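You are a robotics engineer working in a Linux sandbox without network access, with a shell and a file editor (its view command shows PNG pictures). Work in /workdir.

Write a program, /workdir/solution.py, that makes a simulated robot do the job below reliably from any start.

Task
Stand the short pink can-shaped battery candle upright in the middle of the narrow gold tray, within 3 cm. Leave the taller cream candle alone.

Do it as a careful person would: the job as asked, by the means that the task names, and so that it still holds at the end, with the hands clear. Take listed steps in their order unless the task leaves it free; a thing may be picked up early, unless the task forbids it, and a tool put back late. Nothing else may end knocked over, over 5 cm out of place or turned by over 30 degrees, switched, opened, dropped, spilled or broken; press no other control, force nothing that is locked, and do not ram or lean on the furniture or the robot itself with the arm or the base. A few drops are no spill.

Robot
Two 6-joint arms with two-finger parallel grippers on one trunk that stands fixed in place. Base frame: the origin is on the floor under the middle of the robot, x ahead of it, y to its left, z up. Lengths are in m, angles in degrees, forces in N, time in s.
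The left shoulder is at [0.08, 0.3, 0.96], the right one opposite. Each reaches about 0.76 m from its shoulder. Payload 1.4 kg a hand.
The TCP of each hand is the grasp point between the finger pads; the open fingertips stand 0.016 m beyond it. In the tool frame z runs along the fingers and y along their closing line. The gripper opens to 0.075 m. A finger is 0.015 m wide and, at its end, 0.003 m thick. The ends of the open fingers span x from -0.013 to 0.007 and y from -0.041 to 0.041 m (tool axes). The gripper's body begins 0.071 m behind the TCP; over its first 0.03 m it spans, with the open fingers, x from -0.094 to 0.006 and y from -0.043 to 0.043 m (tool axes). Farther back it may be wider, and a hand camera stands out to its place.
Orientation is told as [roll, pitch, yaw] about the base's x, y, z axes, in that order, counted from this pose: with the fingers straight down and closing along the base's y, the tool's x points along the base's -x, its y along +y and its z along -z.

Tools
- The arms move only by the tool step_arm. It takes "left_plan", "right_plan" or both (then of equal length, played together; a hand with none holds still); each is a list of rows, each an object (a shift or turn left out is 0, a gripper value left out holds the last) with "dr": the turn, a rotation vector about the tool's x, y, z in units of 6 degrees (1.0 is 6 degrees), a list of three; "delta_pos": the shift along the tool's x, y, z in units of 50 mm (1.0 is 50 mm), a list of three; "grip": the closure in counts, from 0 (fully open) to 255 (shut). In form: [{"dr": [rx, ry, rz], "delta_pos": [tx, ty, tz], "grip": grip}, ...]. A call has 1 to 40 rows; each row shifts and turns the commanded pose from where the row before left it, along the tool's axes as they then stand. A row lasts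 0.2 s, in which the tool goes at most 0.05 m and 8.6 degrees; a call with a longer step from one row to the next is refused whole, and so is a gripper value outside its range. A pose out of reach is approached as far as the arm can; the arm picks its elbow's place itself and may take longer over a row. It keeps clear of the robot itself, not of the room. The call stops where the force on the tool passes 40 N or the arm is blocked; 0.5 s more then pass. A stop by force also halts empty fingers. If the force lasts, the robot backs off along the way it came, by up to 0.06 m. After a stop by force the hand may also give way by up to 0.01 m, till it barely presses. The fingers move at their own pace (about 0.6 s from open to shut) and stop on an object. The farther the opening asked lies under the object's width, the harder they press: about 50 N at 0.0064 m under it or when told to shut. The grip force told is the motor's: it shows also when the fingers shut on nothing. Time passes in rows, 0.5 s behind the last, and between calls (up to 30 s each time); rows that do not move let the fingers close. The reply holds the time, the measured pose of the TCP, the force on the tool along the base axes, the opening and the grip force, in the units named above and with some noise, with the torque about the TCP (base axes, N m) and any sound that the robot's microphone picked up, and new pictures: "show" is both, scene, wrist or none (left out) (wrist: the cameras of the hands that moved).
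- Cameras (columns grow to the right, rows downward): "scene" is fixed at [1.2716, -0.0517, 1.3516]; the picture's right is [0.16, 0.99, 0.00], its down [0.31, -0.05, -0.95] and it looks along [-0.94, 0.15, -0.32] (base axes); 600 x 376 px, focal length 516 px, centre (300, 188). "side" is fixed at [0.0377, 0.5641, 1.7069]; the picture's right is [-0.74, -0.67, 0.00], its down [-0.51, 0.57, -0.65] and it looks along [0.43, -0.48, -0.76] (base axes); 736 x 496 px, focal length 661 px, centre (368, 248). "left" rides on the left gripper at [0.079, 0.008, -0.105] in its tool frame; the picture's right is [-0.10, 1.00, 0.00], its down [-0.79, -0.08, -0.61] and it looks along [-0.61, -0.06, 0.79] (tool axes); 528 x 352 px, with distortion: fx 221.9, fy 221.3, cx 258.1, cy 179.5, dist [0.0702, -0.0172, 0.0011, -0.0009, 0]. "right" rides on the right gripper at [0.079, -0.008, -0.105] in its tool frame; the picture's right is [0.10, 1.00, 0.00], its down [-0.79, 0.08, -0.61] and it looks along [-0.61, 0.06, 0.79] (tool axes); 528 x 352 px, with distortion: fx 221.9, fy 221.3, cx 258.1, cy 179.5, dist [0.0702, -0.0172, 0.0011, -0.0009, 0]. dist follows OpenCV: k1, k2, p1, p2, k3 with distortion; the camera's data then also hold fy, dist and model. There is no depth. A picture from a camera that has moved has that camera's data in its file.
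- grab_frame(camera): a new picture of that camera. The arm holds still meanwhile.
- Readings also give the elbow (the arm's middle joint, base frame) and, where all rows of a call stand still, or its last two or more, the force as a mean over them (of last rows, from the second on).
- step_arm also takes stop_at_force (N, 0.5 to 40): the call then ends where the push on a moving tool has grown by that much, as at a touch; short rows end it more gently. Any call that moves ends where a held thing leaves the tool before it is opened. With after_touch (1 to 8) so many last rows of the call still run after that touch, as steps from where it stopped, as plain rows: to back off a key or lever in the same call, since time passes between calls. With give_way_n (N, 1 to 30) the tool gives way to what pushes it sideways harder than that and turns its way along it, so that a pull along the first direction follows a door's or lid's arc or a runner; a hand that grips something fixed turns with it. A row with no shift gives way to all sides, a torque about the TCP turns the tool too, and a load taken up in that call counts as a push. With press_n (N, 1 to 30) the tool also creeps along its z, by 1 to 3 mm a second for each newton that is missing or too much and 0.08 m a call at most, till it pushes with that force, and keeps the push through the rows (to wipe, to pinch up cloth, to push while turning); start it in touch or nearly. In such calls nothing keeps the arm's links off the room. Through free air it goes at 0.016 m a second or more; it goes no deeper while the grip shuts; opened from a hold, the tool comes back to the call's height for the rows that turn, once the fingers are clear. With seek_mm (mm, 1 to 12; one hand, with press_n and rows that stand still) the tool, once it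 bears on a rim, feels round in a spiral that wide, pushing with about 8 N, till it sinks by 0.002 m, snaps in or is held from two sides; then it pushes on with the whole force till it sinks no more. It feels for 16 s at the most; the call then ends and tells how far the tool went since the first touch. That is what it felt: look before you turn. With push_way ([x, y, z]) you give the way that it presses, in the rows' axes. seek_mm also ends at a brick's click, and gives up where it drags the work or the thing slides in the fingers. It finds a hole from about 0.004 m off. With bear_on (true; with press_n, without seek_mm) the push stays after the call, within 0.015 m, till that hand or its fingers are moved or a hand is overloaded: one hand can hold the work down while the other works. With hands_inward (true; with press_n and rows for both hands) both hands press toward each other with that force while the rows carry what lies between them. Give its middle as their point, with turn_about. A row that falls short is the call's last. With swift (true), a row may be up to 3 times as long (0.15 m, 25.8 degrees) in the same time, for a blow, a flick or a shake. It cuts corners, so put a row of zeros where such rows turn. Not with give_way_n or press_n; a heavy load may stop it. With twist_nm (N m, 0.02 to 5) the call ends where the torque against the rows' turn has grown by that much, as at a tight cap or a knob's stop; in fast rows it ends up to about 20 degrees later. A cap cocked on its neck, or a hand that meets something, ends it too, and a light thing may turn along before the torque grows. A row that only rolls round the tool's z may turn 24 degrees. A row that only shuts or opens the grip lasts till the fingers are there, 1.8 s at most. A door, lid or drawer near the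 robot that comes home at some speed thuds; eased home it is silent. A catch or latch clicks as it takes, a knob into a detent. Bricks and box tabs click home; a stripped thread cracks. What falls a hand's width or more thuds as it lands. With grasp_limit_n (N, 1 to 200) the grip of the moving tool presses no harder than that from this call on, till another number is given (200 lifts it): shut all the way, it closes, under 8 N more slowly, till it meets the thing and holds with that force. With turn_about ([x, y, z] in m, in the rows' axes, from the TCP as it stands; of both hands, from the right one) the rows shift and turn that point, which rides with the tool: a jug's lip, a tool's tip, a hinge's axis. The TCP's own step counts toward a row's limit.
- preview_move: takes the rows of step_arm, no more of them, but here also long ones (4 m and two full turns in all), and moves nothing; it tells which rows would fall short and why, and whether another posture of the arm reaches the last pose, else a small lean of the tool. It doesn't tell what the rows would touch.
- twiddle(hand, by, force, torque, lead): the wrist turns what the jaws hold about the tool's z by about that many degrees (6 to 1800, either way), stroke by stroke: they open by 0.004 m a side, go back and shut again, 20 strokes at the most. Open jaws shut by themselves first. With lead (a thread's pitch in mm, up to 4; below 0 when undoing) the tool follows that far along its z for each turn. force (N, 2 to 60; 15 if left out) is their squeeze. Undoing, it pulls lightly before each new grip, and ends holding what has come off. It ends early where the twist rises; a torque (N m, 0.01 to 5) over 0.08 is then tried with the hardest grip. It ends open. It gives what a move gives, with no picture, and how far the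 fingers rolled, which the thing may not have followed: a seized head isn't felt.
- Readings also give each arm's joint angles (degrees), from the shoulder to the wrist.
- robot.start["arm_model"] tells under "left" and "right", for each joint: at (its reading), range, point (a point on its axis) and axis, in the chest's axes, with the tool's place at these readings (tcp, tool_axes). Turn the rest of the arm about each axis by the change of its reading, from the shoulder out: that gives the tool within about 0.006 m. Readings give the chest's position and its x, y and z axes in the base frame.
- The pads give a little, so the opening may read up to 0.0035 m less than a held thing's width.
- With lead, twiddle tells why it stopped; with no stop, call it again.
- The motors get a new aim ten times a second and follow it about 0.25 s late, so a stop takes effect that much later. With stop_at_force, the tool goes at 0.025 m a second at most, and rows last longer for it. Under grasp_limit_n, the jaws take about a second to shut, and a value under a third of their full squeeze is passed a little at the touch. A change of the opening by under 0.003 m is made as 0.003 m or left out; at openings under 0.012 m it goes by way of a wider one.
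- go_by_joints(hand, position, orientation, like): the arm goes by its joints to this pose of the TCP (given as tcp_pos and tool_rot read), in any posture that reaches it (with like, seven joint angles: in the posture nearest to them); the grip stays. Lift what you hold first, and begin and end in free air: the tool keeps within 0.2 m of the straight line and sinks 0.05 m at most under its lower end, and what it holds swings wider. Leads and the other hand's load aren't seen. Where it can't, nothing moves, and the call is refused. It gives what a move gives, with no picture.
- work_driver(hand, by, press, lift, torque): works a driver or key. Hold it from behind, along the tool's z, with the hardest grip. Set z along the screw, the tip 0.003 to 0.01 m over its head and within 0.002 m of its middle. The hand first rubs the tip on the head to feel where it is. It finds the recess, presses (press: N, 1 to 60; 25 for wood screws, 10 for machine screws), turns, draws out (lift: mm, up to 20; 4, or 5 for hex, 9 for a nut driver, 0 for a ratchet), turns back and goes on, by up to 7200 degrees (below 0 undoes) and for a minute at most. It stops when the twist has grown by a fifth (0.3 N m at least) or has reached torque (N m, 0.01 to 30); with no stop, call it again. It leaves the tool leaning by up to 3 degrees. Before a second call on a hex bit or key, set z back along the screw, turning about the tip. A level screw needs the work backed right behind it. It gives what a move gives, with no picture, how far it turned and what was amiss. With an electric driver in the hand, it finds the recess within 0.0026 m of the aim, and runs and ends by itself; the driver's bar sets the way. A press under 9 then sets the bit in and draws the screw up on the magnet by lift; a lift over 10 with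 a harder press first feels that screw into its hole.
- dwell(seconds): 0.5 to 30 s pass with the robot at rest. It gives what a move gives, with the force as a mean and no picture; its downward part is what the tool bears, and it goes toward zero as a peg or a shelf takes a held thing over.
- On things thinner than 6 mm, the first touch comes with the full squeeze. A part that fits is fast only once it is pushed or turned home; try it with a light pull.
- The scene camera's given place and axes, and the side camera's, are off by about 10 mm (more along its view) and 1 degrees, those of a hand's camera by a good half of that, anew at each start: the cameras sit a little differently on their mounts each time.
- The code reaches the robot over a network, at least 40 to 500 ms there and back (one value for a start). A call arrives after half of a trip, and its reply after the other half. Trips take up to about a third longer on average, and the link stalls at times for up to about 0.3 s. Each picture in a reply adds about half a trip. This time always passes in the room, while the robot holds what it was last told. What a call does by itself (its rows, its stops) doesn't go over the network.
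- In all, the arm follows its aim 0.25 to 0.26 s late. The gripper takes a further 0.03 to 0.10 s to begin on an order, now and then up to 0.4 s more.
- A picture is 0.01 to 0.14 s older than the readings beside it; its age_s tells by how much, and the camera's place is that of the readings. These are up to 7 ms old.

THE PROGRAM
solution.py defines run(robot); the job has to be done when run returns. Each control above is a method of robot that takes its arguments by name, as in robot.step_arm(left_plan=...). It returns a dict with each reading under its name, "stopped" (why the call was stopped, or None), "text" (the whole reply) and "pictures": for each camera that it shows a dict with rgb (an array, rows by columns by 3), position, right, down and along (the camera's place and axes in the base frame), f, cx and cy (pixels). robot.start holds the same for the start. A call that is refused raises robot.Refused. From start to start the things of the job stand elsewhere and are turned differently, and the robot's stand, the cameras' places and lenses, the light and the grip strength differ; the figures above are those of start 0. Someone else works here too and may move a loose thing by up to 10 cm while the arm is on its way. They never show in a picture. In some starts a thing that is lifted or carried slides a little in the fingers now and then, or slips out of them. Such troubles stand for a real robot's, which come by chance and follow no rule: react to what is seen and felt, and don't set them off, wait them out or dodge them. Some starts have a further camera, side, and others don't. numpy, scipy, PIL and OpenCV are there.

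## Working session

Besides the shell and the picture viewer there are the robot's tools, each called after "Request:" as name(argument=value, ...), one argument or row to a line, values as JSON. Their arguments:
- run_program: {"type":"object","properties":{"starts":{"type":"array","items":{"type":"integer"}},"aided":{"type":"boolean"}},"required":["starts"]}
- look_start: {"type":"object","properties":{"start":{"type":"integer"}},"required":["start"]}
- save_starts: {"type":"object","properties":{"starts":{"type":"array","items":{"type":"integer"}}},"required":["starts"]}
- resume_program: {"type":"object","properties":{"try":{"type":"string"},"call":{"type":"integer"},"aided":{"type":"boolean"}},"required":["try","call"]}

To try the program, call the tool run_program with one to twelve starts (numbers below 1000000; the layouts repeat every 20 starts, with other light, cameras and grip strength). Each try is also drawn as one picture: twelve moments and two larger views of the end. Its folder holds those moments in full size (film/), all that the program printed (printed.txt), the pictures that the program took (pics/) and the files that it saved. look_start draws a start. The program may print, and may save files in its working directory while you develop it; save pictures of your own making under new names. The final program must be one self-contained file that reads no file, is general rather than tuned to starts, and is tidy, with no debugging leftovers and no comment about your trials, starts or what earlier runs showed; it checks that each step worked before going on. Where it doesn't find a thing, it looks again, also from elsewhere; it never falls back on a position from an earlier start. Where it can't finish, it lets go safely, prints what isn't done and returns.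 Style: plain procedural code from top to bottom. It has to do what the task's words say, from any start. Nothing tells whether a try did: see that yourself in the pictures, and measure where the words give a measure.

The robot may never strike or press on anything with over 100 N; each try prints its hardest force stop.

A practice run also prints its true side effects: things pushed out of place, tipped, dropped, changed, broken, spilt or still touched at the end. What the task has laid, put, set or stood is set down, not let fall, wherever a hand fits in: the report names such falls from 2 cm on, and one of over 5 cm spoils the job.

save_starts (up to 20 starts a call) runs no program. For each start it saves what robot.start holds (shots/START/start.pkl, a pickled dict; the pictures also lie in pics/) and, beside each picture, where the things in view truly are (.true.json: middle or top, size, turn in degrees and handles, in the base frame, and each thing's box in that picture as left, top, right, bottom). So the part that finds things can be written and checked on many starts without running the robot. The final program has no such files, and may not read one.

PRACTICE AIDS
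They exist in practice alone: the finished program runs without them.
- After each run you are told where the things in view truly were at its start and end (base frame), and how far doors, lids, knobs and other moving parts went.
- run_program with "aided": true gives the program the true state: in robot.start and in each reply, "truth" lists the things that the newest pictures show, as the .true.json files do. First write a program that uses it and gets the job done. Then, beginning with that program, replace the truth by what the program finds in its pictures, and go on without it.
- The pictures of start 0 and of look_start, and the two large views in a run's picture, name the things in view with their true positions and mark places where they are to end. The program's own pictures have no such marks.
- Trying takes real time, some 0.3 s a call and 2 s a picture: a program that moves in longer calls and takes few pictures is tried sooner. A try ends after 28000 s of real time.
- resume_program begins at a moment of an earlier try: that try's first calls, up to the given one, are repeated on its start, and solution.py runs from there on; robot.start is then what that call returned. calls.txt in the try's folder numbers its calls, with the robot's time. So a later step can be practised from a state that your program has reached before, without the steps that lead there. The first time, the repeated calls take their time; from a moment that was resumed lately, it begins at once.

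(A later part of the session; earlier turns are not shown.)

```bash
cd /workdir && wc -l dev/see.py dev/act.py dev/spy.py && cat dev/see.py
```

```text
  268 dev/see.py
  465 dev/act.py
   70 dev/spy.py
  803 total
from itertools import product

import cv2
import numpy as np
from scipy.ndimage import uniform_filter1d
from scipy.spatial.transform import Rotation

UP = np.array([0.0, 0.0, 1.0])
COUNTER = 0.92
# Upright prisms: half length, half width, corner radius, height, inset of the visible edge at foot and top.
SHAPES = {
    "pink": (0.036, 0.036, 0.036, 0.087, 0.001, 0.001),
    "cream": (0.036, 0.036, 0.036, 0.122, 0.001, 0.001),
    "tray": (0.125, 0.045, 0.008, 0.018, 0.001, 0.003),
}
CELL = 0.004
GRID = np.stack(np.meshgrid(np.arange(0.1, 1.0, CELL), np.arange(-0.72, 0.72, CELL), indexing="ij"), -1)
# The edge of an open finger as its camera sees it, in the tool frame.
FINGER = np.array([[-17.6, 37.5, 4.3], [-7.4, 37.5, 14.3], [3, 37.5, 16], [3, 40.2, 16], [3, 44.3, -10], [3, 48, -19]]) / 1000
HAND_EDGE = np.vstack([[-0.044, 0.0375, -0.031], FINGER, [[0.004, 0.061, -0.04], [0, 0.07, -0.06], [-0.02, 0.052, -0.088]]])


def turn(rotvec):
    return Rotation.from_rotvec(rotvec).as_matrix()


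def rotvec_of(matrix):
    return Rotation.from_matrix(matrix).as_rotvec()


def unit(v):
    return v / np.maximum(np.linalg.norm(v, axis=-1, keepdims=True), 1e-9)


def ramp(x, zero, one):
    return np.clip((x - zero) / (one - zero), 0, 1)


def tool_pose(reading, side):
    tilt = Rotation.from_euler("xyz", reading[side + "_tool_rot"], degrees=True).as_matrix()
    return np.array(reading[side + "_tcp_pos"]), tilt @ np.diag([-1.0, 1.0, -1.0])


def project(view, points):
    d = (points - view["position"]) @ view["axes"]
    ahead = d[..., 2:] > 0.01
    x, y = np.moveaxis(np.where(ahead, np.clip(d[..., :2] / np.maximum(d[..., 2:], 0.01), -3, 3), 3), -1, 0)
    k1, k2, p1, p2, k3 = view["dist"]
    r2 = np.minimum(x * x + y * y, 3)
    gain = 1 + r2 * (k1 + r2 * (k2 + r2 * k3))
    u = x * gain + 2 * p1 * x * y + p2 * (r2 + 2 * x * x)
    v = y * gain + 2 * p2 * x * y + p1 * (r2 + 2 * y * y)
    return np.stack([u, v], -1) * view["focal"] + view["centre"]


def sample(image, pixels):
    return cv2.remap(image, pixels.astype(np.float32), None, cv2.INTER_LINEAR)


def make_view(picture, counter_colour=None, pivot=None):
    """A picture with its geometry and, for each kind of thing, how well each pixel has its colour."""
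    rgb = picture["rgb"].astype(np.float32)
    view = {
        "position": np.array(picture["position"]),
        "axes": turn(rotvec_of(np.array([picture["right"], picture["down"], picture["along"]]).T)),
        "focal": np.array([picture["f"], picture.get("fy", picture["f"])]),
        "centre": np.array([picture["cx"], picture["cy"]]),
        "dist": picture.get("dist", np.zeros(5)),
        "rgb": cv2.GaussianBlur(rgb, (0, 0), 0.7),
    }
    view["pivot"] = view["position"] if pivot is None else pivot
    r, g, b = np.moveaxis(np.log(cv2.GaussianBlur(rgb, (0, 0), 0.9) + 4), -1, 0)
    colour = np.dstack([r - g, g - b, g])
    if counter_colour is None:
        middle = GRID[(abs(GRID - [0.6, 0.0]) < [0.15, 0.35]).all(-1)][None, ::3]
        seen = sample(colour, project(view, np.insert(middle, 2, COUNTER, -1)))[0]
        seen = seen[seen[:, 2] > 0]
        seen = seen[(seen[:, 1] > 0.17) & (seen[:, 2] > np.percentile(seen[:, 2], 40))]
        counter_colour = np.median(seen, 0)
    red, yellow, light = np.moveaxis(colour - counter_colour, -1, 0)
    view["counter_colour"] = counter_colour
    view["pink"] = ramp(red - 0.5 * np.maximum(yellow, 0) - 0.5 * np.maximum(-0.18 - yellow, 0), 0.04, 0.12) * ramp(light, -2.3, -1.9)
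    view["tray"] = ramp(yellow, 0.05, 0.35) * ramp(red, -0.1, -0.02)
    view["cream"] = ramp(abs(red), 0.13, 0.08) * ramp(abs(yellow), 0.2, 0.13) * ramp(light, -0.95, -0.75)
    view["fingers"] = ramp(light + np.maximum(red, 0) + np.maximum(yellow, 0), -0.5, -1.3)
    view["edges"] = cv2.GaussianBlur(ramp(np.hypot(*np.gradient(g)), 0.008, 0.03), (0, 0), 1.2)
    view["bare"] = ((abs(red) < 0.09) & (abs(yellow) < 0.13) & (light > -0.45) & (view["edges"] < 0.4)).astype(np.float32)
    view["clear"] = np.ones_like(light)
    return view


def without(view, polygon):
    """The view with a polygon of pixels marked as hidden."""
    corners = [np.round(polygon).astype(np.int32)]
    clear = cv2.polylines(cv2.fillPoly(view["clear"].copy(), corners, 0), corners, True, 0, 2)
    return dict(view, clear=clear, **{kind: view[kind] * clear for kind in SHAPES})


def prism_outline(shape, eye):
    """Points on the silhouette of a prism seen from eye, with their tangents and outward directions."""
    a, b, radius, height, foot_inset, top_inset = shape
    angles = np.radians(np.arange(2.5, 360, 5))
    normals = np.stack([np.cos(angles), np.sin(angles), 0 * angles], -1)
    corners = np.sign(normals) * [a - radius, b - radius, 0] + radius * normals
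    closed = np.vstack([corners, corners[:1]])
    length = np.append(0, np.cumsum(np.linalg.norm(np.diff(closed, axis=0), axis=1)))
    at = np.linspace(0, length[-1], int(length[-1] / 0.003), endpoint=False)
    ring = np.stack([np.interp(at, length, c) for c in closed.T], -1)
    along = unit(np.roll(ring, -1, 0) - np.roll(ring, 1, 0))
    out = np.cross(along, UP)
    facing = ((eye - ring) * out).sum(1) > 0
    parts = []
    for z, sign, inset, face_seen in ((0, -1, foot_inset, eye[2] < 0), (height, 1, top_inset, eye[2] > height)):
        k = facing != face_seen
        parts.append(np.hstack([ring[k] + z * UP - inset * out[k], along[k], out[k] + sign * UP]))
    slope = ((eye - corners) * normals).sum(1)
    for i in np.flatnonzero((slope > 0) != np.roll(slope > 0, 1)):
        j = i if abs(slope[i]) < abs(slope[i - 1]) else i - 1
        parts.append([[*(corners[j] + z * UP), *UP, *normals[j]] for z in np.arange(0.003, height - 0.002, 0.003)])
    return np.split(np.vstack(parts), 3, axis=1)


def finger_outline():
    rows = []
    for mirror in ([1, 1, 1], [1, -1, 1]):
        outward = [[0, -1, 0], [0, -1, 0], [0, 0, 1], [0, 1, 0], [0, 1, 0]]
        for p, q, out in zip(FINGER * mirror, FINGER[1:] * mirror, np.multiply(outward, mirror)):
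            rows += [[*(p + t * (q - p)), *unit(q - p), *out] for t in np.linspace(0.2, 0.8, 6)]
    return np.split(np.array(rows), 3, axis=1)


# A state has 12 numbers: the foot and the turn of a thing, then the camera's error in turn and in place.
def corrected(view, state):
    error = turn(state[6:9])
    return dict(view, position=view["pivot"] + state[9:] + error @ (view["position"] - view["pivot"]), axes=error @ view["axes"])


def pixels_of(view, state, points):
    return project(corrected(view, state), state[:3] + points @ turn(state[3:6]).T)


def outline_in_view(view, kind, state):
    eye = (corrected(view, state)["position"] - state[:3]) @ turn(state[3:6])
    points, along, out = finger_outline() if kind == "fingers" else prism_outline(SHAPES[kind], eye)
    pixels = pixels_of(view, state, points)
    normal = unit(pixels_of(view, state, points + 1e-4 * along) - pixels)[:, ::-1] * [1, -1]
    normal *= np.sign(((pixels_of(view, state, points + 1e-4 * out) - pixels) * normal).sum(1))[:, None]
    return points, pixels, normal


def find_edges(view, kind, pixels, normal, reach):
    """Along each normal: the offset of the thing's edge, how clear it is, and whether the place is in view."""
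    steps = np.arange(-reach - 3, reach + 3.1, 0.5)
    at = pixels[:, None] + steps[:, None] * normal[:, None]
    like = uniform_filter1d(sample(view[kind], at), 5, axis=1)
    clear = sample(view["clear"], at)
    clear = np.minimum(clear[:, :-12], clear[:, 12:])
    slope = np.linalg.norm(np.gradient(sample(view["rgb"], at), axis=1), axis=2)[:, 6:-6] * 2
    inside, outside = like[:, 2:-10], like[:, 10:-2]
    contrast = inside * ramp(slope, 2, 10) if kind == "cream" else np.maximum(inside - outside, 0)
    steps = steps[6:-6]
    score = np.minimum(contrast, 0.6) ** 2 * slope * np.exp(-0.5 * (steps / reach) ** 2)
    if kind == "fingers":
        clear = np.ones_like(clear)
    best = np.argmax((score * clear)[:, 1:-1], axis=1) + 1
    rows = np.arange(len(pixels))
    low, top, high = (score[rows, best + k] for k in (-1, 0, 1))
    offset = steps[best] + 0.25 * np.clip((high - low) / np.maximum(2 * top - low - high, 1e-6), -1, 1)
    in_view = clear[:, len(steps) // 2] > 0.5
    return offset, ramp(contrast[rows, best], 0.1, 0.4) * clear[rows, best], in_view


def fit_outline(view, kind, prior, spread, guess=None, reaches=(12, 8, 6, 4, 3, 3)):
    """Pulls the thing's outline onto the edges in the picture, starting from what is known (prior, spread)."""
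    state = np.array(prior if guess is None else guess)
    known = np.linalg.inv(spread)
    for reach in reaches:
        points, pixels, normal = outline_in_view(view, kind, state)
        offset, weight, in_view = find_edges(view, kind, pixels, normal, reach)
        slopes = np.stack([((pixels_of(view, state + d, points) - pixels) * normal).sum(1) for d in 1e-5 * np.eye(12)], 1) / 1e-5
        step = np.zeros(12)
        for scale in np.linspace(reach / 2, max(reach / 6, 0.7), 4):
            trust = weight / (1 + ((offset - slopes @ step) / scale) ** 2) ** 2 / 1.5 ** 2
            total = known + slopes.T @ (slopes * trust[:, None])
            step = np.linalg.solve(total, slopes.T @ (trust * offset) + known @ (prior - state))
        state = state + step
    hits = weight * (abs(offset - slopes @ step) < 1.5) * in_view
    return {
        "state": state,
        "spread": np.linalg.inv(total),
        "match": hits.sum() / max(in_view.sum(), 25),
        "share": hits.mean(),
        "in_view": in_view.mean(),
        "surprise": np.sqrt((state - prior) @ known @ (state - prior)),
    }


def top_down(view, name, height):
    return sample(view[name], project(view, np.insert(GRID, 2, COUNTER + height, -1)))


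def shape_distance(shape, offset, yaw):
    """Distance on the counter from a prism's wall (negative inside) of points at offset from its middle."""
    a, b, radius = shape[:3]
    d = abs(offset @ turn(yaw * UP)[:2, :2]) - [a - radius, b - radius]
    return np.linalg.norm(np.maximum(d, 0), axis=-1) + np.minimum(d.max(-1), 0) - radius


def rough_places(view, kind, count=5):
    """The places and turns on the counter at which the thing's colour and shape fit best."""
    shape = SHAPES[kind]
    height = shape[3]
    if kind == "tray":
        inside = top_down(view, kind, height / 2)
    else:
        inside = np.mean([top_down(view, kind, share * height) for share in (0.2, 0.5, 0.8, 1.0)], 0)
    if kind == "cream":
        edges = np.maximum(top_down(view, "edges", 0), top_down(view, "edges", height))
        inside, outside = inside * (1 + edges), top_down(view, "edges", height / 2) / 2
    else:
        outside = np.minimum(top_down(view, kind, 0), top_down(view, kind, height))
    half = int((shape[0] + 0.025) / CELL)
    offset = np.moveaxis(np.mgrid[-half:half + 1, -half:half + 1], 0, -1) * CELL
    yaws = np.radians(np.arange(0, 180, 4)) if kind == "tray" else [0.0]
    scores = []
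    for yaw in yaws:
        d = shape_distance(shape, offset, yaw)
        wall, around = (d > -0.007) & (d < 0.001), (d > 0.006) & (d < 0.02)
        scores.append(cv2.filter2D(inside, -1, wall / wall.sum()) - cv2.filter2D(outside, -1, around / around.sum()))
    best = np.max(scores, 0) * (np.hypot(GRID[..., 0] - 0.06, abs(GRID[..., 1]) - 0.3) < 0.78) * (GRID[..., 0] > 0.25)
    places = []
    for _ in range(count):
        i, j = np.unravel_index(np.argmax(best), best.shape)
        places.append([*GRID[i, j], COUNTER, 0, 0, yaws[np.argmax([s[i, j] for s in scores])]])
        best[np.linalg.norm(GRID - GRID[i, j], axis=-1) < 0.03] = -1
    return np.array(places)


def spread_of(*sigmas):
    return np.diag(np.square(np.maximum(np.concatenate([np.broadcast_to(s, 3) for s in sigmas]), 1e-5)))


def merit(fit):
    return fit["share"] + fit["match"] - 0.01 * fit["surprise"] ** 2


def prior_at(kind, place, sigma, camera):
    """State and spread for a thing standing near place, keeping what is known of the camera's error."""
    spread = spread_of([sigma, sigma, 0.003 * (kind == "pink")], [0, 0, 5 * sigma * (kind == "tray")], 0, 0)
    spread[6:, 6:] = camera["spread"][6:, 6:]
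    return np.append(place[:6], camera["state"][6:]), spread


def search(view, kind, camera):
    """Fits of the thing at the likeliest places of the whole counter, the best first."""
    places = rough_places(corrected(view, camera["state"]), kind)
    return sorted((fit_outline(view, kind, *prior_at(kind, place, 0.05, camera)) for place in places), key=merit, reverse=True)


def fit_fingers(view, tcp, axes):
    prior = np.concatenate([tcp, rotvec_of(axes), np.zeros(6)])
    view = dict(view, pivot=view["position"])
    _, pixels, normal = outline_in_view(view, "fingers", prior)
    shifts = np.moveaxis(np.mgrid[-26:27, -26:27], 0, -1).reshape(-1, 1, 2)
    score = (sample(view["fingers"], pixels + shifts - 2 * normal) - sample(view["fingers"], pixels + shifts + 5 * normal)).sum(1)
    guess = prior.copy()
    guess[9:] = -view["axes"][:, :2] @ (shifts[np.argmax(score), 0] / view["focal"]) * 0.14
    return fit_outline(view, "fingers", prior, spread_of(0, 0, 0.008, 0.006), guess, reaches=(8, 6, 4, 3, 3, 3))
```

```bash
cd /workdir && cat dev/act.py
```

```text
SIDES = {"left": 1, "right": -1}
CARRY_HEIGHT = 0.032
TRAY_FLOOR = 0.004
FLAME = 0.025
# Poses of a raised hand: degrees turned inward, distance from the arm's base, height over it, degrees of lean.
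LOOKOUTS = [(25, 0.26, 0.22, 40), (0, 0.3, 0.18, 30), (50, 0.3, 0.22, 42)]
PARKED = (-35, 0.26, 0.22, 40)
# Outermost points of one half of the hand, its camera and its wrist, in the tool frame.
HALF_HAND = np.array([
    [0, 41, 16], [4, 50, -20], [4, 68, -50], [-35, 68, -45], [-75, 68, -45], [-94, 43, -85], [6, 43, -85], [30, 8, -120],
    [60, 10, -120], [90, 20, -100], [104, 20, -118], [-20, 22, -140], [-20, 22, -190], [-20, 35, -240],
]) / 1000
HAND = np.vstack([HALF_HAND, HALF_HAND * [1, -1, 1]])
# Stages of the way in: how far the TCP is before the candle's axis and over the grasp, and the errors allowed there.
STAGES = [
    (0.13, 0.15, [0.05, 0.05, 0.05]),
    (0.10, 0.05, [0.02, 0.02, 0.02]),
    (0.06, 0.003, [0.01, 0.004, 0.008]),
    (0.036, 0, [0.005, 0.0015, 0.005]),
    (0.024, 0, [0.005, 0.001, 0.004]),
    (0, 0, [0.005, 0.003, 0.005]),
]


def base_of(side):
    return np.array([0.06, 0.3 * SIDES[side], 0.96])


def heading_to(side, place):
    x, y = place[:2] - base_of(side)[:2]
    return np.arctan2(y, x)


def leaning(heading, lean):
    """Tool axes with the fingers leaning from straight down toward heading, and closing level."""
    return turn(heading * UP) @ turn([0, -lean, 0]) @ np.diag([-1.0, 1.0, -1.0])


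def before(place, heading, back, above):
    return place[:3] + [-back * np.cos(heading), -back * np.sin(heading), above]


def slack(side, tcp, axes):
    """How much farther the arm could stretch in this pose."""
    wrist = tcp + axes @ [-0.044, 0, -0.167] - base_of(side)
    out = unit(wrist * [1, 1, 0])
    across = np.cross(UP, out)
    link = unit(axes[:, 2] - across * (across @ axes[:, 2]))
    return 0.516 - np.linalg.norm(wrist - 0.074 * link - 0.02 * out)


def gap_to(things, kind, points):
    """Distance of points from the tray or the cream candle."""
    if kind not in things:
        return np.ones(points.shape[:-1])
    beside = shape_distance(SHAPES[kind], points[..., :2] - things[kind][:2], things[kind][5])
    return np.maximum(beside, points[..., 2] - COUNTER - SHAPES[kind][3] - FLAME * (kind == "cream"))


def step(robot, arm, rows):
    reading = robot.step_arm(**{arm["side"] + "_plan": rows + [{}]})
    arm["tcp"], arm["axes"] = tool_pose(reading, arm["side"])
    arm["opening"] = reading[arm["side"] + "_grip_width"]
    r = reading; odd = [l for l in r["text"].split("\n") if "reach" in l or "sound" in l]  #DBG
    if r["stopped"] or odd: print("   !!", r["time"], r["stopped"], odd)  #DBG
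    arm["dbg"] = "q3 %.0f F %s" % (r[arm["side"] + "_joint angles"][3], np.round(r[arm["side"] + "_wrist_force"]).astype(int))  #DBG
    return not reading["stopped"]


def true_pose(arm):
    return arm["tcp"] + arm["state"][9:], turn(arm["state"][6:9]) @ arm["axes"]


def move(robot, arm, tcp, axes=None, stride=0.03):
    """Takes the hand straight to a true pose, short of a stretched arm. False if it was stopped."""
    tcp = tcp - arm["state"][9:]
    axes = arm["axes"] if axes is None else turn(arm["state"][6:9]).T @ axes
    tcp = before(tcp, heading_to(arm["side"], tcp), max(0.008 - slack(arm["side"], tcp, axes), 0), 0)
    shift, spin = tcp - arm["tcp"], rotvec_of(arm["axes"].T @ axes)
    if np.linalg.norm(spin) < 0.014:
        spin = np.zeros(3)
    count = int(np.clip(np.ceil(max(np.linalg.norm(shift) / stride, np.linalg.norm(spin) / 0.1)), 1, 38))
    shifts = [shift @ arm["axes"] @ turn(spin * i / count) / count for i in range(count)]
    drift = np.sqrt(np.linalg.norm(shift) + 0.3 * np.linalg.norm(spin) + 0.005)
    if np.trace(arm["spread"][6:9, 6:9]) < 0.01:
        arm["spread"] = arm["spread"] + spread_of([0.001, 0.001, 0], 0, 0.05 * drift, 0.012 * drift)
    return step(robot, arm, [{"delta_pos": (s / 0.05).tolist(), "dr": (np.degrees(spin) / count / 6).tolist()} for s in shifts])


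def go_raised(robot, arm, inward, out, above, lean):
    heading = np.radians(-inward * SIDES[arm["side"]])
    tcp, axes = before(base_of(arm["side"]), heading, -out, above), leaning(heading, np.radians(lean))
    return move(robot, arm, tcp + arm["state"][9:], turn(arm["state"][6:9]) @ axes, 0.04)


def raise_arm(robot, side):
    tcp, axes = tool_pose(robot.start, side)
    arm = {"side": side, "tcp": tcp, "axes": axes, "counter_colour": None, "mounts": []}
    arm.update(state=np.zeros(12), spread=spread_of(0, 0, 0.06, 0.008))
    step(robot, arm, [{"grip": 0}])
    if tcp[2] < 1.0:
        move(robot, arm, np.array([tcp[0] - 0.02, tcp[1], 1.0]))
    move(robot, arm, np.array([min(tcp[0], 0.3), tcp[1], 1.14]), leaning(heading_to(side, tcp), np.radians(32)))
    go_raised(robot, arm, *PARKED)
    return arm


def hand_view(robot, arm, mask=True):
    """A new view from the hand's camera, its mount corrected by where the open fingers show."""
    picture = robot.grab_frame(camera=arm["side"])["pictures"][arm["side"]]
    view = make_view(picture, arm["counter_colour"], arm["tcp"])
    arm["counter_colour"] = view["counter_colour"]
    if arm["opening"] > 0.074 and len(arm["mounts"]) < 5:
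        fit = fit_fingers(view, arm["tcp"], arm["axes"])
        if fit["share"] > 0.75:
            arm["mounts"].append(fit["state"][6:].reshape(2, 3) @ arm["axes"])
    if arm["mounts"]:
        spin, shift = np.median(arm["mounts"], 0) @ arm["axes"].T
        view.update(position=view["position"] + shift, axes=turn(spin) @ view["axes"])
    edge = arm["tcp"] + np.vstack([HAND_EDGE, HAND_EDGE[::-1] * [1, -1, 1]]) @ arm["axes"].T
    view["hand"] = project(view, edge)  #DBG
    return without(view, project(view, edge)) if mask else view


def fixed_views(robot):
    camera = {"state": np.zeros(12), "spread": spread_of(0, 0, 0.015, 0.007)}
    names = [name for name in ("scene", "side") if name in robot.start["pictures"]]
    return [(make_view(robot.grab_frame(camera=name)["pictures"][name]), dict(camera)) for name in names]


def locate(views, kind):
    """The place of a thing on which the views agree best, or None. Each camera that sees it there learns its error."""
    found = [(fit, i) for i, (view, camera) in enumerate(views) for fit in search(view, kind, camera) if merit(fit) > 0.6]
    groups = []
    for seed, _ in found:
        near = [(fit, i) for fit, i in found if np.linalg.norm(fit["state"][:2] - seed["state"][:2]) < 0.06]
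        groups.append({i: fit for fit, i in reversed(near)})
    support = [sum((merit(fit) / 2) ** 3 for fit in group.values()) for group in groups]
    for i, (view, camera) in enumerate(views): keep("locate", view, kind, groups[np.argmax(support)].get(i) if groups else None, camera)  #DBG
    if max(support, default=0) < 0.25:
        print("  no", kind, max(support, default=0))  #DBG
        return None
    group = groups[np.argmax(support)]
    weights = [np.linalg.inv(fit["spread"][:2, :2]) * merit(fit) ** 4 for fit in group.values()]
    place = max(group.values(), key=merit)["state"][:6].copy()
    place[:2] = np.linalg.solve(sum(weights), sum(w @ fit["state"][:2] for w, fit in zip(weights, group.values())))
    place[2] = COUNTER
    print("  ", kind, (place[:2] - true_places().get(kind, place)[:2]) * 1000, "support %.2f" % max(support), {i: round(float(merit(f)), 1) for i, f in group.items()})  #DBG
    for i, fit in group.items():
        view, camera = views[i]
        if merit(fit) > 1.3:
            fit = fit_outline(view, kind, *prior_at(kind, place, 0.012, camera), fit["state"], reaches=(3, 3))
            camera.update(state=fit["state"], spread=fit["spread"] + spread_of(0, 0, 0.01, 0.003))
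    return place


def survey(robot, arms):
    """Where the two candles and the tray stand, looking again from elsewhere while one is missing."""
    things = {}
    for lookout in LOOKOUTS:
        views = []
        for arm in arms.values():
            go_raised(robot, arm, *lookout)
            views.append((hand_view(robot, arm), arm))
            go_raised(robot, arm, *PARKED)
        views += fixed_views(robot)
        for kind in ("pink", "tray", "cream"):
            place = locate(views, kind)
            if place is not None:
                things[kind] = place
        if len(things) == len(SHAPES):
            break
    return things, views


def bare_spot(things, views):
    """A patch of bare counter on the candle's way that both arms reach well, or None."""
    room = np.zeros(GRID.shape[:2])
    for view, camera in views:
        bare = top_down(corrected(view, camera["state"]), "bare", 0) > 0.5
        room = np.maximum(room, cv2.distanceTransform(bare.astype(np.uint8), cv2.DIST_L2, 5) * CELL)
    points = np.insert(GRID, 2, COUNTER, -1)
    free = (room > 0.06) & (gap_to(things, "tray", points) > 0.075) & (gap_to(things, "cream", points) > 0.09)
    free &= GRID[..., 0] > min(things["pink"][0], things["tray"][0]) - 0.12
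    reach = np.max([np.linalg.norm(GRID - base_of(side)[:2], axis=-1) for side in SIDES], 0)
    way = sum(np.linalg.norm(GRID - things[kind][:2], axis=-1) for kind in ("pink", "tray"))
    cost = np.maximum(reach, 0.55) + 0.15 * way - 0.5 * np.minimum(room, 0.08)
    return points[free][np.argmin(cost[free])] if free.any() else None


def plan_carry(side, start, goal, things):
    """How this arm best carries the candle from start to goal: leaning little, and clear of the other things."""
    best = {"cost": np.inf}
    for swing_in, swing_out, pull in product(np.radians([0, -20, 20, -40, 40]), np.radians([0, -25, 25]), (0.025, 0.08, 0.13)):
        cost = 2 * (swing_in ** 2 + swing_out ** 2) + 10 * (pull - 0.025)
        if cost >= best["cost"]:
            continue
        first, last = heading_to(side, start) + swing_in, heading_to(side, goal) + swing_out
        for degrees in range(40, 65):
            lean, height = np.radians(degrees), np.interp(degrees, [55, 64], [0.061, 0.069])
            spare = min(slack(side, start[:3] + height * UP, leaning(first, lean)),
                        slack(side, goal[:3] + (height + CARRY_HEIGHT) * UP, leaning(last, lean)))
            if spare > 0.022:
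                break
        route = [(start, first, 0.13, 0.15), (start, first, 0.1, 0.05), (start, first, 0.06, 0), (start, first, 0, 0),
                 (start, first, pull, CARRY_HEIGHT), (goal, last, 0.05, CARRY_HEIGHT), (goal, last, 0, 0), (goal, last, 0.1, 0.07)]
        corners = np.array([[*before(*stop), stop[1]] for stop in route])
        feet = np.linspace(corners[:-1], corners[1:], 10, axis=1).reshape(-1, 4)
        hand = np.array([foot[:3] + height * UP + HAND @ leaning(foot[3], lean).T for foot in feet])
        cream = min(gap_to(things, "cream", hand).min(), gap_to(things, "cream", feet[30:60, :3]).min() - 0.036)
        nearest = min(np.linalg.norm(place[:2] - base_of(side)[:2]) for place in (start, goal))
        faults = [(degrees - 48) / 10, (0.022 - spare) / 0.005, (0.035 - cream) / 0.012,
                  (0.025 - gap_to(things, "tray", hand).min()) / 0.01, (0.36 - nearest) / 0.04]
        cost += np.square(np.maximum(faults, 0)).sum()
        if cost < best["cost"] and spare > 0 and cream > 0:
            best = {"cost": cost, "side": side, "goal": goal, "lean": lean, "height": height, "swings": (swing_in, swing_out), "pull": pull}
            best["cream"] = cream  #DBG
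    return best


def plan_next(things, views):
    """The next carry: straight into the tray, or to a spot on the counter where the other arm takes over."""
    def cheapest(start, goal):
        return min((plan_carry(side, start, goal, things) for side in SIDES), key=lambda plan: plan["cost"])

    plan = dict(cheapest(things["pink"], things["tray"]), into_tray=True)
    spot = bare_spot(things, views) if plan["cost"] > 1 else None
    if spot is not None and np.linalg.norm(spot - things["pink"][:3]) > 0.03:
        first = cheapest(things["pink"], spot)
        if first["cost"] + cheapest(spot, things["tray"])["cost"] + 1 < plan["cost"]:
            return dict(first, into_tray=False)
    return plan if np.isfinite(plan["cost"]) else None


def follow(arm, view, kind):
    """Updates the followed thing's place and the hand's error from a view. False if the thing isn't seen there."""
    fit = fit_outline(view, kind, arm["state"], arm["spread"])
    if fit["match"] < 0.8:
        guesses = np.random.default_rng(0).multivariate_normal(arm["state"], arm["spread"], 8)
        fit = max([fit] + [fit_outline(view, kind, arm["state"], arm["spread"], guess, (24, 16, 12, 8, 5, 3, 3)) for guess in guesses], key=merit)
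    keep("follow", view, kind, fit, arm)  #DBG
    arm["fit"] = "m%.2f v%.2f u%.1f" % (fit["match"], fit["in_view"], fit["surprise"])  #DBG
    if fit["match"] < 0.5 or fit["surprise"] > 6:
        print("   lost", kind, arm["fit"])  #DBG
        return False
    arm.update(state=fit["state"], spread=fit["spread"])
    return True


def reach_around(robot, arm, plan, place):
    """Steers the open fingers round the candle by the hand's camera. False if it isn't there or they don't get round."""
    side = arm["side"]
    arm["state"], arm["spread"] = prior_at("pink", place, 0.015, arm)
    heading = heading_to(side, place) + plan["swings"][0]
    frame = turn(heading * UP)
    stage = 0
    for _ in range(24):
        back, above, allowed = STAGES[stage]
        lean = min(plan["lean"] - arm["state"][6:9] @ frame[:, 1], max(plan["lean"] + 0.02, np.radians(55)))
        if not move(robot, arm, before(arm["state"], heading, back, plan["height"] + above), leaning(heading, lean), 0.03 if stage < 2 else 0.008):
            return False
        if not follow(arm, hand_view(robot, arm, mask=stage < 3), "pink") or np.linalg.norm(arm["state"][:2] - place[:2]) > 0.04:
            return False
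        error = (before(arm["state"], heading, back, plan["height"] + above) - true_pose(arm)[0]) @ frame
        print(" in", stage, error * 1000, "E", np.degrees(arm["state"][6:9] @ frame), arm["fit"], "est-true", (arm["state"][:3] - true_places().get("pink", place)[:3]) @ frame * 1000, arm["dbg"])  #DBG
        if (abs(error) < allowed).all() and (stage < 2 or arm["mounts"]):
            stage += 1
        elif back == 0 and (error[0] > 0.008 or abs(error[1]) > allowed[1]):
            stage = 2
        if stage == len(STAGES):
            return True
    return False


def holding(arm):
    return 0.064 < arm["opening"] < 0.0738


def grasp(robot, arm):
    tcp, axes = true_pose(arm)
    arm["held"] = (arm["state"][:3] - tcp) @ axes, axes.T
    step(robot, arm, [{"grip": 255}, {}])
    return holding(arm)


def held_foot(arm):
    tcp, axes = true_pose(arm)
    return tcp + axes @ arm["held"][0]


def grip_height(arm):
    return -arm["held"][0] @ arm["held"][1][:, 2]


def check_hold(robot, arm):
    """Measures how the candle sits in the fingers. Gives the view past it, or None if it is gone."""
    if not holding(arm):
        return None
    view = hand_view(robot, arm, mask=False)
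    axes = arm["axes"] @ arm["held"][1]
    fits = []
    for slide in (0, 0.01, -0.01, 0.02, 0.03, 0.04):
        prior = np.concatenate([arm["tcp"] + arm["axes"] @ arm["held"][0] - slide * axes[:, 2], rotvec_of(axes), np.zeros(6)])
        fits.append(fit_outline(view, "pink", prior, spread_of(0.006, 0.06, 0, 0)))
        if fits[-1]["match"] > 0.75:
            break
    fit = max(fits, key=merit)
    keep("held", view, "pink", fit, arm)  #DBG
    arm["hfit"] = "h%.2f" % fit["match"]  #DBG
    if fit["match"] > 0.4:
        arm["held"] = (fit["state"][:3] - arm["tcp"]) @ arm["axes"], arm["axes"].T @ turn(fit["state"][3:6])
    outline = cv2.convexHull(outline_in_view(view, "pink", fit["state"])[1].astype(np.float32))[:, 0]
    return without(without(view, view["hand"]), outline)


def move_foot(robot, arm, foot, heading=None, stride=0.012):
    """Takes the held candle's foot to a place; with a heading, the candle is also set upright and the hand turned that way."""
    axes = true_pose(arm)[1]
    if heading is not None:
        axes = turn(np.cross(axes @ arm["held"][1][:, 2], UP)) @ axes
        axes = turn((heading - np.arctan2(-axes[0, 1], axes[1, 1])) * UP) @ axes
    return move(robot, arm, foot - axes @ arm["held"][0], axes, stride)


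def watch_tray(robot, arm, view):
    """Follows the tray past the held candle, and searches for it anew if it isn't where it was. True if it is seen."""
    pixels = outline_in_view(view, "tray", arm["state"])[1]
    if sample(view["clear"], pixels[None]).sum() < 30:
        arm["fit"] = "unseen"  #DBG
        return False
    if follow(arm, view, "tray"):
        return True
    place = locate(fixed_views(robot) + [(view, dict(arm))], "tray")
    if place is None:
        return False
    arm["state"], arm["spread"] = prior_at("tray", place, 0.015, arm)
    return follow(arm, view, "tray")


def report(tag, arm, heading):  #DBG
    T = true_places(); frame = turn(arm["state"][3:6])  #DBG
    true = (T["pink"][:3] - T["tray"][:3]) @ frame * 1000 if "tray" in T else ""  #DBG
    print(tag, "grip %.1f" % (grip_height(arm) * 1000), arm["hfit"], "foot", (held_foot(arm) - arm["state"][:3]) @ frame * 1000, "true", true, T.get("tilt"), arm["fit"], arm["dbg"])  #DBG


def carry(robot, arm, plan, things):
    """Carries the candle low over the counter in short hops, checking the hold and the tray after each.

    It ends over the goal, or earlier over the counter if the candle has slid too far. False if it is lost."""
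    side, start = arm["side"], held_foot(arm)
    start[2] = COUNTER
    arm["state"], arm["spread"] = prior_at("tray", things["tray"], 0.015, arm)
    heading = heading_to(side, start) + plan["swings"][0]
    lifted = before(start, heading, plan["pull"], CARRY_HEIGHT)
    move_foot(robot, arm, before(start, heading, 0.01, CARRY_HEIGHT + 0.01))
    leg = 0
    for _ in range(50):
        view = check_hold(robot, arm)
        if view is None:
            return False
        seen = watch_tray(robot, arm, view)
        report(" go%d" % leg, arm, heading)  #DBG
        things["tray"] = arm["state"][:6].copy()
        foot = held_foot(arm)
        rim_gap = shape_distance(SHAPES["tray"], foot[:2] - things["tray"][:2], things["tray"][5]) - 0.036
        if grip_height(arm) > 0.08 and rim_gap > 0.015:
            return True
        goal = (things["tray"] if plan["into_tray"] else plan["goal"])[:3]
        last = heading_to(side, goal) + plan["swings"][1]
        route = [lifted, before(goal, last, 0.05 * plan["into_tray"], CARRY_HEIGHT), goal + CARRY_HEIGHT * UP]
        while np.linalg.norm((route[leg] - foot)[:2]) < (0.018 if leg < 2 else 0.006):
            leg += 1
            if leg == len(route):
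                return True
        way = (route[leg] - foot) * [1, 1, 0]
        hop = np.clip(min(rim_gap, gap_to(things, "cream", foot) - 0.036) + 0.01, 0.022, 0.05)
        if foot[2] < COUNTER + CARRY_HEIGHT - 0.009 and rim_gap < hop + 0.015:
            hop = 0
        share = min(hop / np.linalg.norm(way), 1)
        heading += share * (last - heading) * (leg > 0)
        move_foot(robot, arm, np.append((foot + share * way)[:2], route[leg][2]), heading)
    return True


def set_down(robot, arm, into_tray):
    """Lowers the candle till it stands; in the tray, midway between the long rims. False if it doesn't get down."""
    spot = held_foot(arm)
    for shift in (0, 0.005, -0.005):
        stalls = 0
        for _ in range(16):
            foot, height = held_foot(arm), arm["tcp"][2]
            if into_tray:
                spot = arm["state"][:3] + turn(arm["state"][3:6]) @ [0, shift, 0]
            spot[2] = COUNTER + TRAY_FLOOR * into_tray
            above = foot[2] - spot[2]
            across = abs((foot - spot) @ turn(arm["state"][3:6])[:, 1])
            drop = 0 if into_tray and 0.015 < above < 0.026 and across > 0.003 else np.clip(above / 2, 0.005, 0.008)
            move_foot(robot, arm, np.append(spot[:2], foot[2] - drop), stride=0.004)
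            view = check_hold(robot, arm)
            if view is None:
                return False
            if into_tray:
                follow(arm, view, "tray")
            report(" dn", arm, 0)  #DBG
            stalls = stalls + 1 if height - arm["tcp"][2] < 0.35 * drop and drop else 0
            if stalls and held_foot(arm)[2] - spot[2] < 0.002 + 0.003 * min(stalls, 2) and (into_tray or stalls > 1):
                return True
            if stalls > 3:
                break
        if not into_tray:
            return stalls > 3
        move_foot(robot, arm, spot + (CARRY_HEIGHT + 0.015) * UP)
    return False


def withdraw(robot, arm):
    """Opens the fingers and draws them off the candle, back and up."""
    step(robot, arm, [{"grip": 0}, {}])
    tcp, axes = true_pose(arm)
    heading = np.arctan2(-axes[0, 1], axes[1, 1])
    move(robot, arm, before(tcp, heading, 0.035, 0.02), stride=0.006)
    move(robot, arm, before(tcp, heading, 0.11, COUNTER + 0.17 - tcp[2]), stride=0.02)


def stands_in_middle(robot, arm):
    """Whether the hand's camera shows the candle upright on the tray's floor, at its middle."""
    view = hand_view(robot, arm)
    if not follow(arm, dict(view, clear=view["clear"] * (view["pink"] < 0.5)), "tray"):
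        return False
    tray = arm["state"][:3]
    prior, spread = prior_at("pink", np.append(tray + TRAY_FLOOR * UP, np.zeros(3)), 0.02, arm)
    fit = fit_outline(view, "pink", prior, spread + spread_of([0, 0, 0.005], [0.1, 0.1, 0], 0, 0), reaches=(24, 16, 12, 8, 5, 3, 3))
    off, tilt = fit["state"][:3] - prior[:3], np.degrees(np.linalg.norm(fit["state"][3:5]))
    keep("verify", view, "pink", fit, arm); print(" verify", off @ turn(arm["state"][3:6]) * 1000, "tilt %.1f m%.2f" % (tilt, fit["match"]), arm["fit"])  #DBG
    return fit["match"] > 0.4 and np.linalg.norm(off[:2]) < 0.02 and tilt < 7


def run(robot):
    arms = {side: raise_arm(robot, side) for side in SIDES}
    for _ in range(8):
        things, views = survey(robot, arms)
        if "pink" not in things or "tray" not in things:
            print("Not done: the upright pink candle or the gold tray can't be found.")
            return
        plan = plan_next(things, views)
        if plan is None:
            print("Not done: no arm can safely take the pink candle to the tray.")
            return
        print("PLAN", plan["side"], "tray" if plan["into_tray"] else plan["goal"] * 1000, "lean %.0f cost %.1f pull %.2f cream %.3f" % (np.degrees(plan["lean"]), plan["cost"], plan["pull"], plan["cream"]), np.degrees(plan["swings"]))  #DBG
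        arm = arms[plan["side"]]
        go_raised(robot, arm, *LOOKOUTS[0])
        placed = False
        if reach_around(robot, arm, plan, things["pink"]) and grasp(robot, arm) and carry(robot, arm, plan, things):
            over_tray = np.linalg.norm(held_foot(arm)[:2] - things["tray"][:2]) < 0.03
            placed = set_down(robot, arm, over_tray) and over_tray
        withdraw(robot, arm)
        placed = placed and stands_in_middle(robot, arm)
        go_raised(robot, arm, *LOOKOUTS[0])
        go_raised(robot, arm, *PARKED)
        if placed:
            print("Done: the pink candle stands in the middle of the gold tray.")
            return
    print("Not done: the pink candle doesn't stand in the middle of the gold tray.")
```

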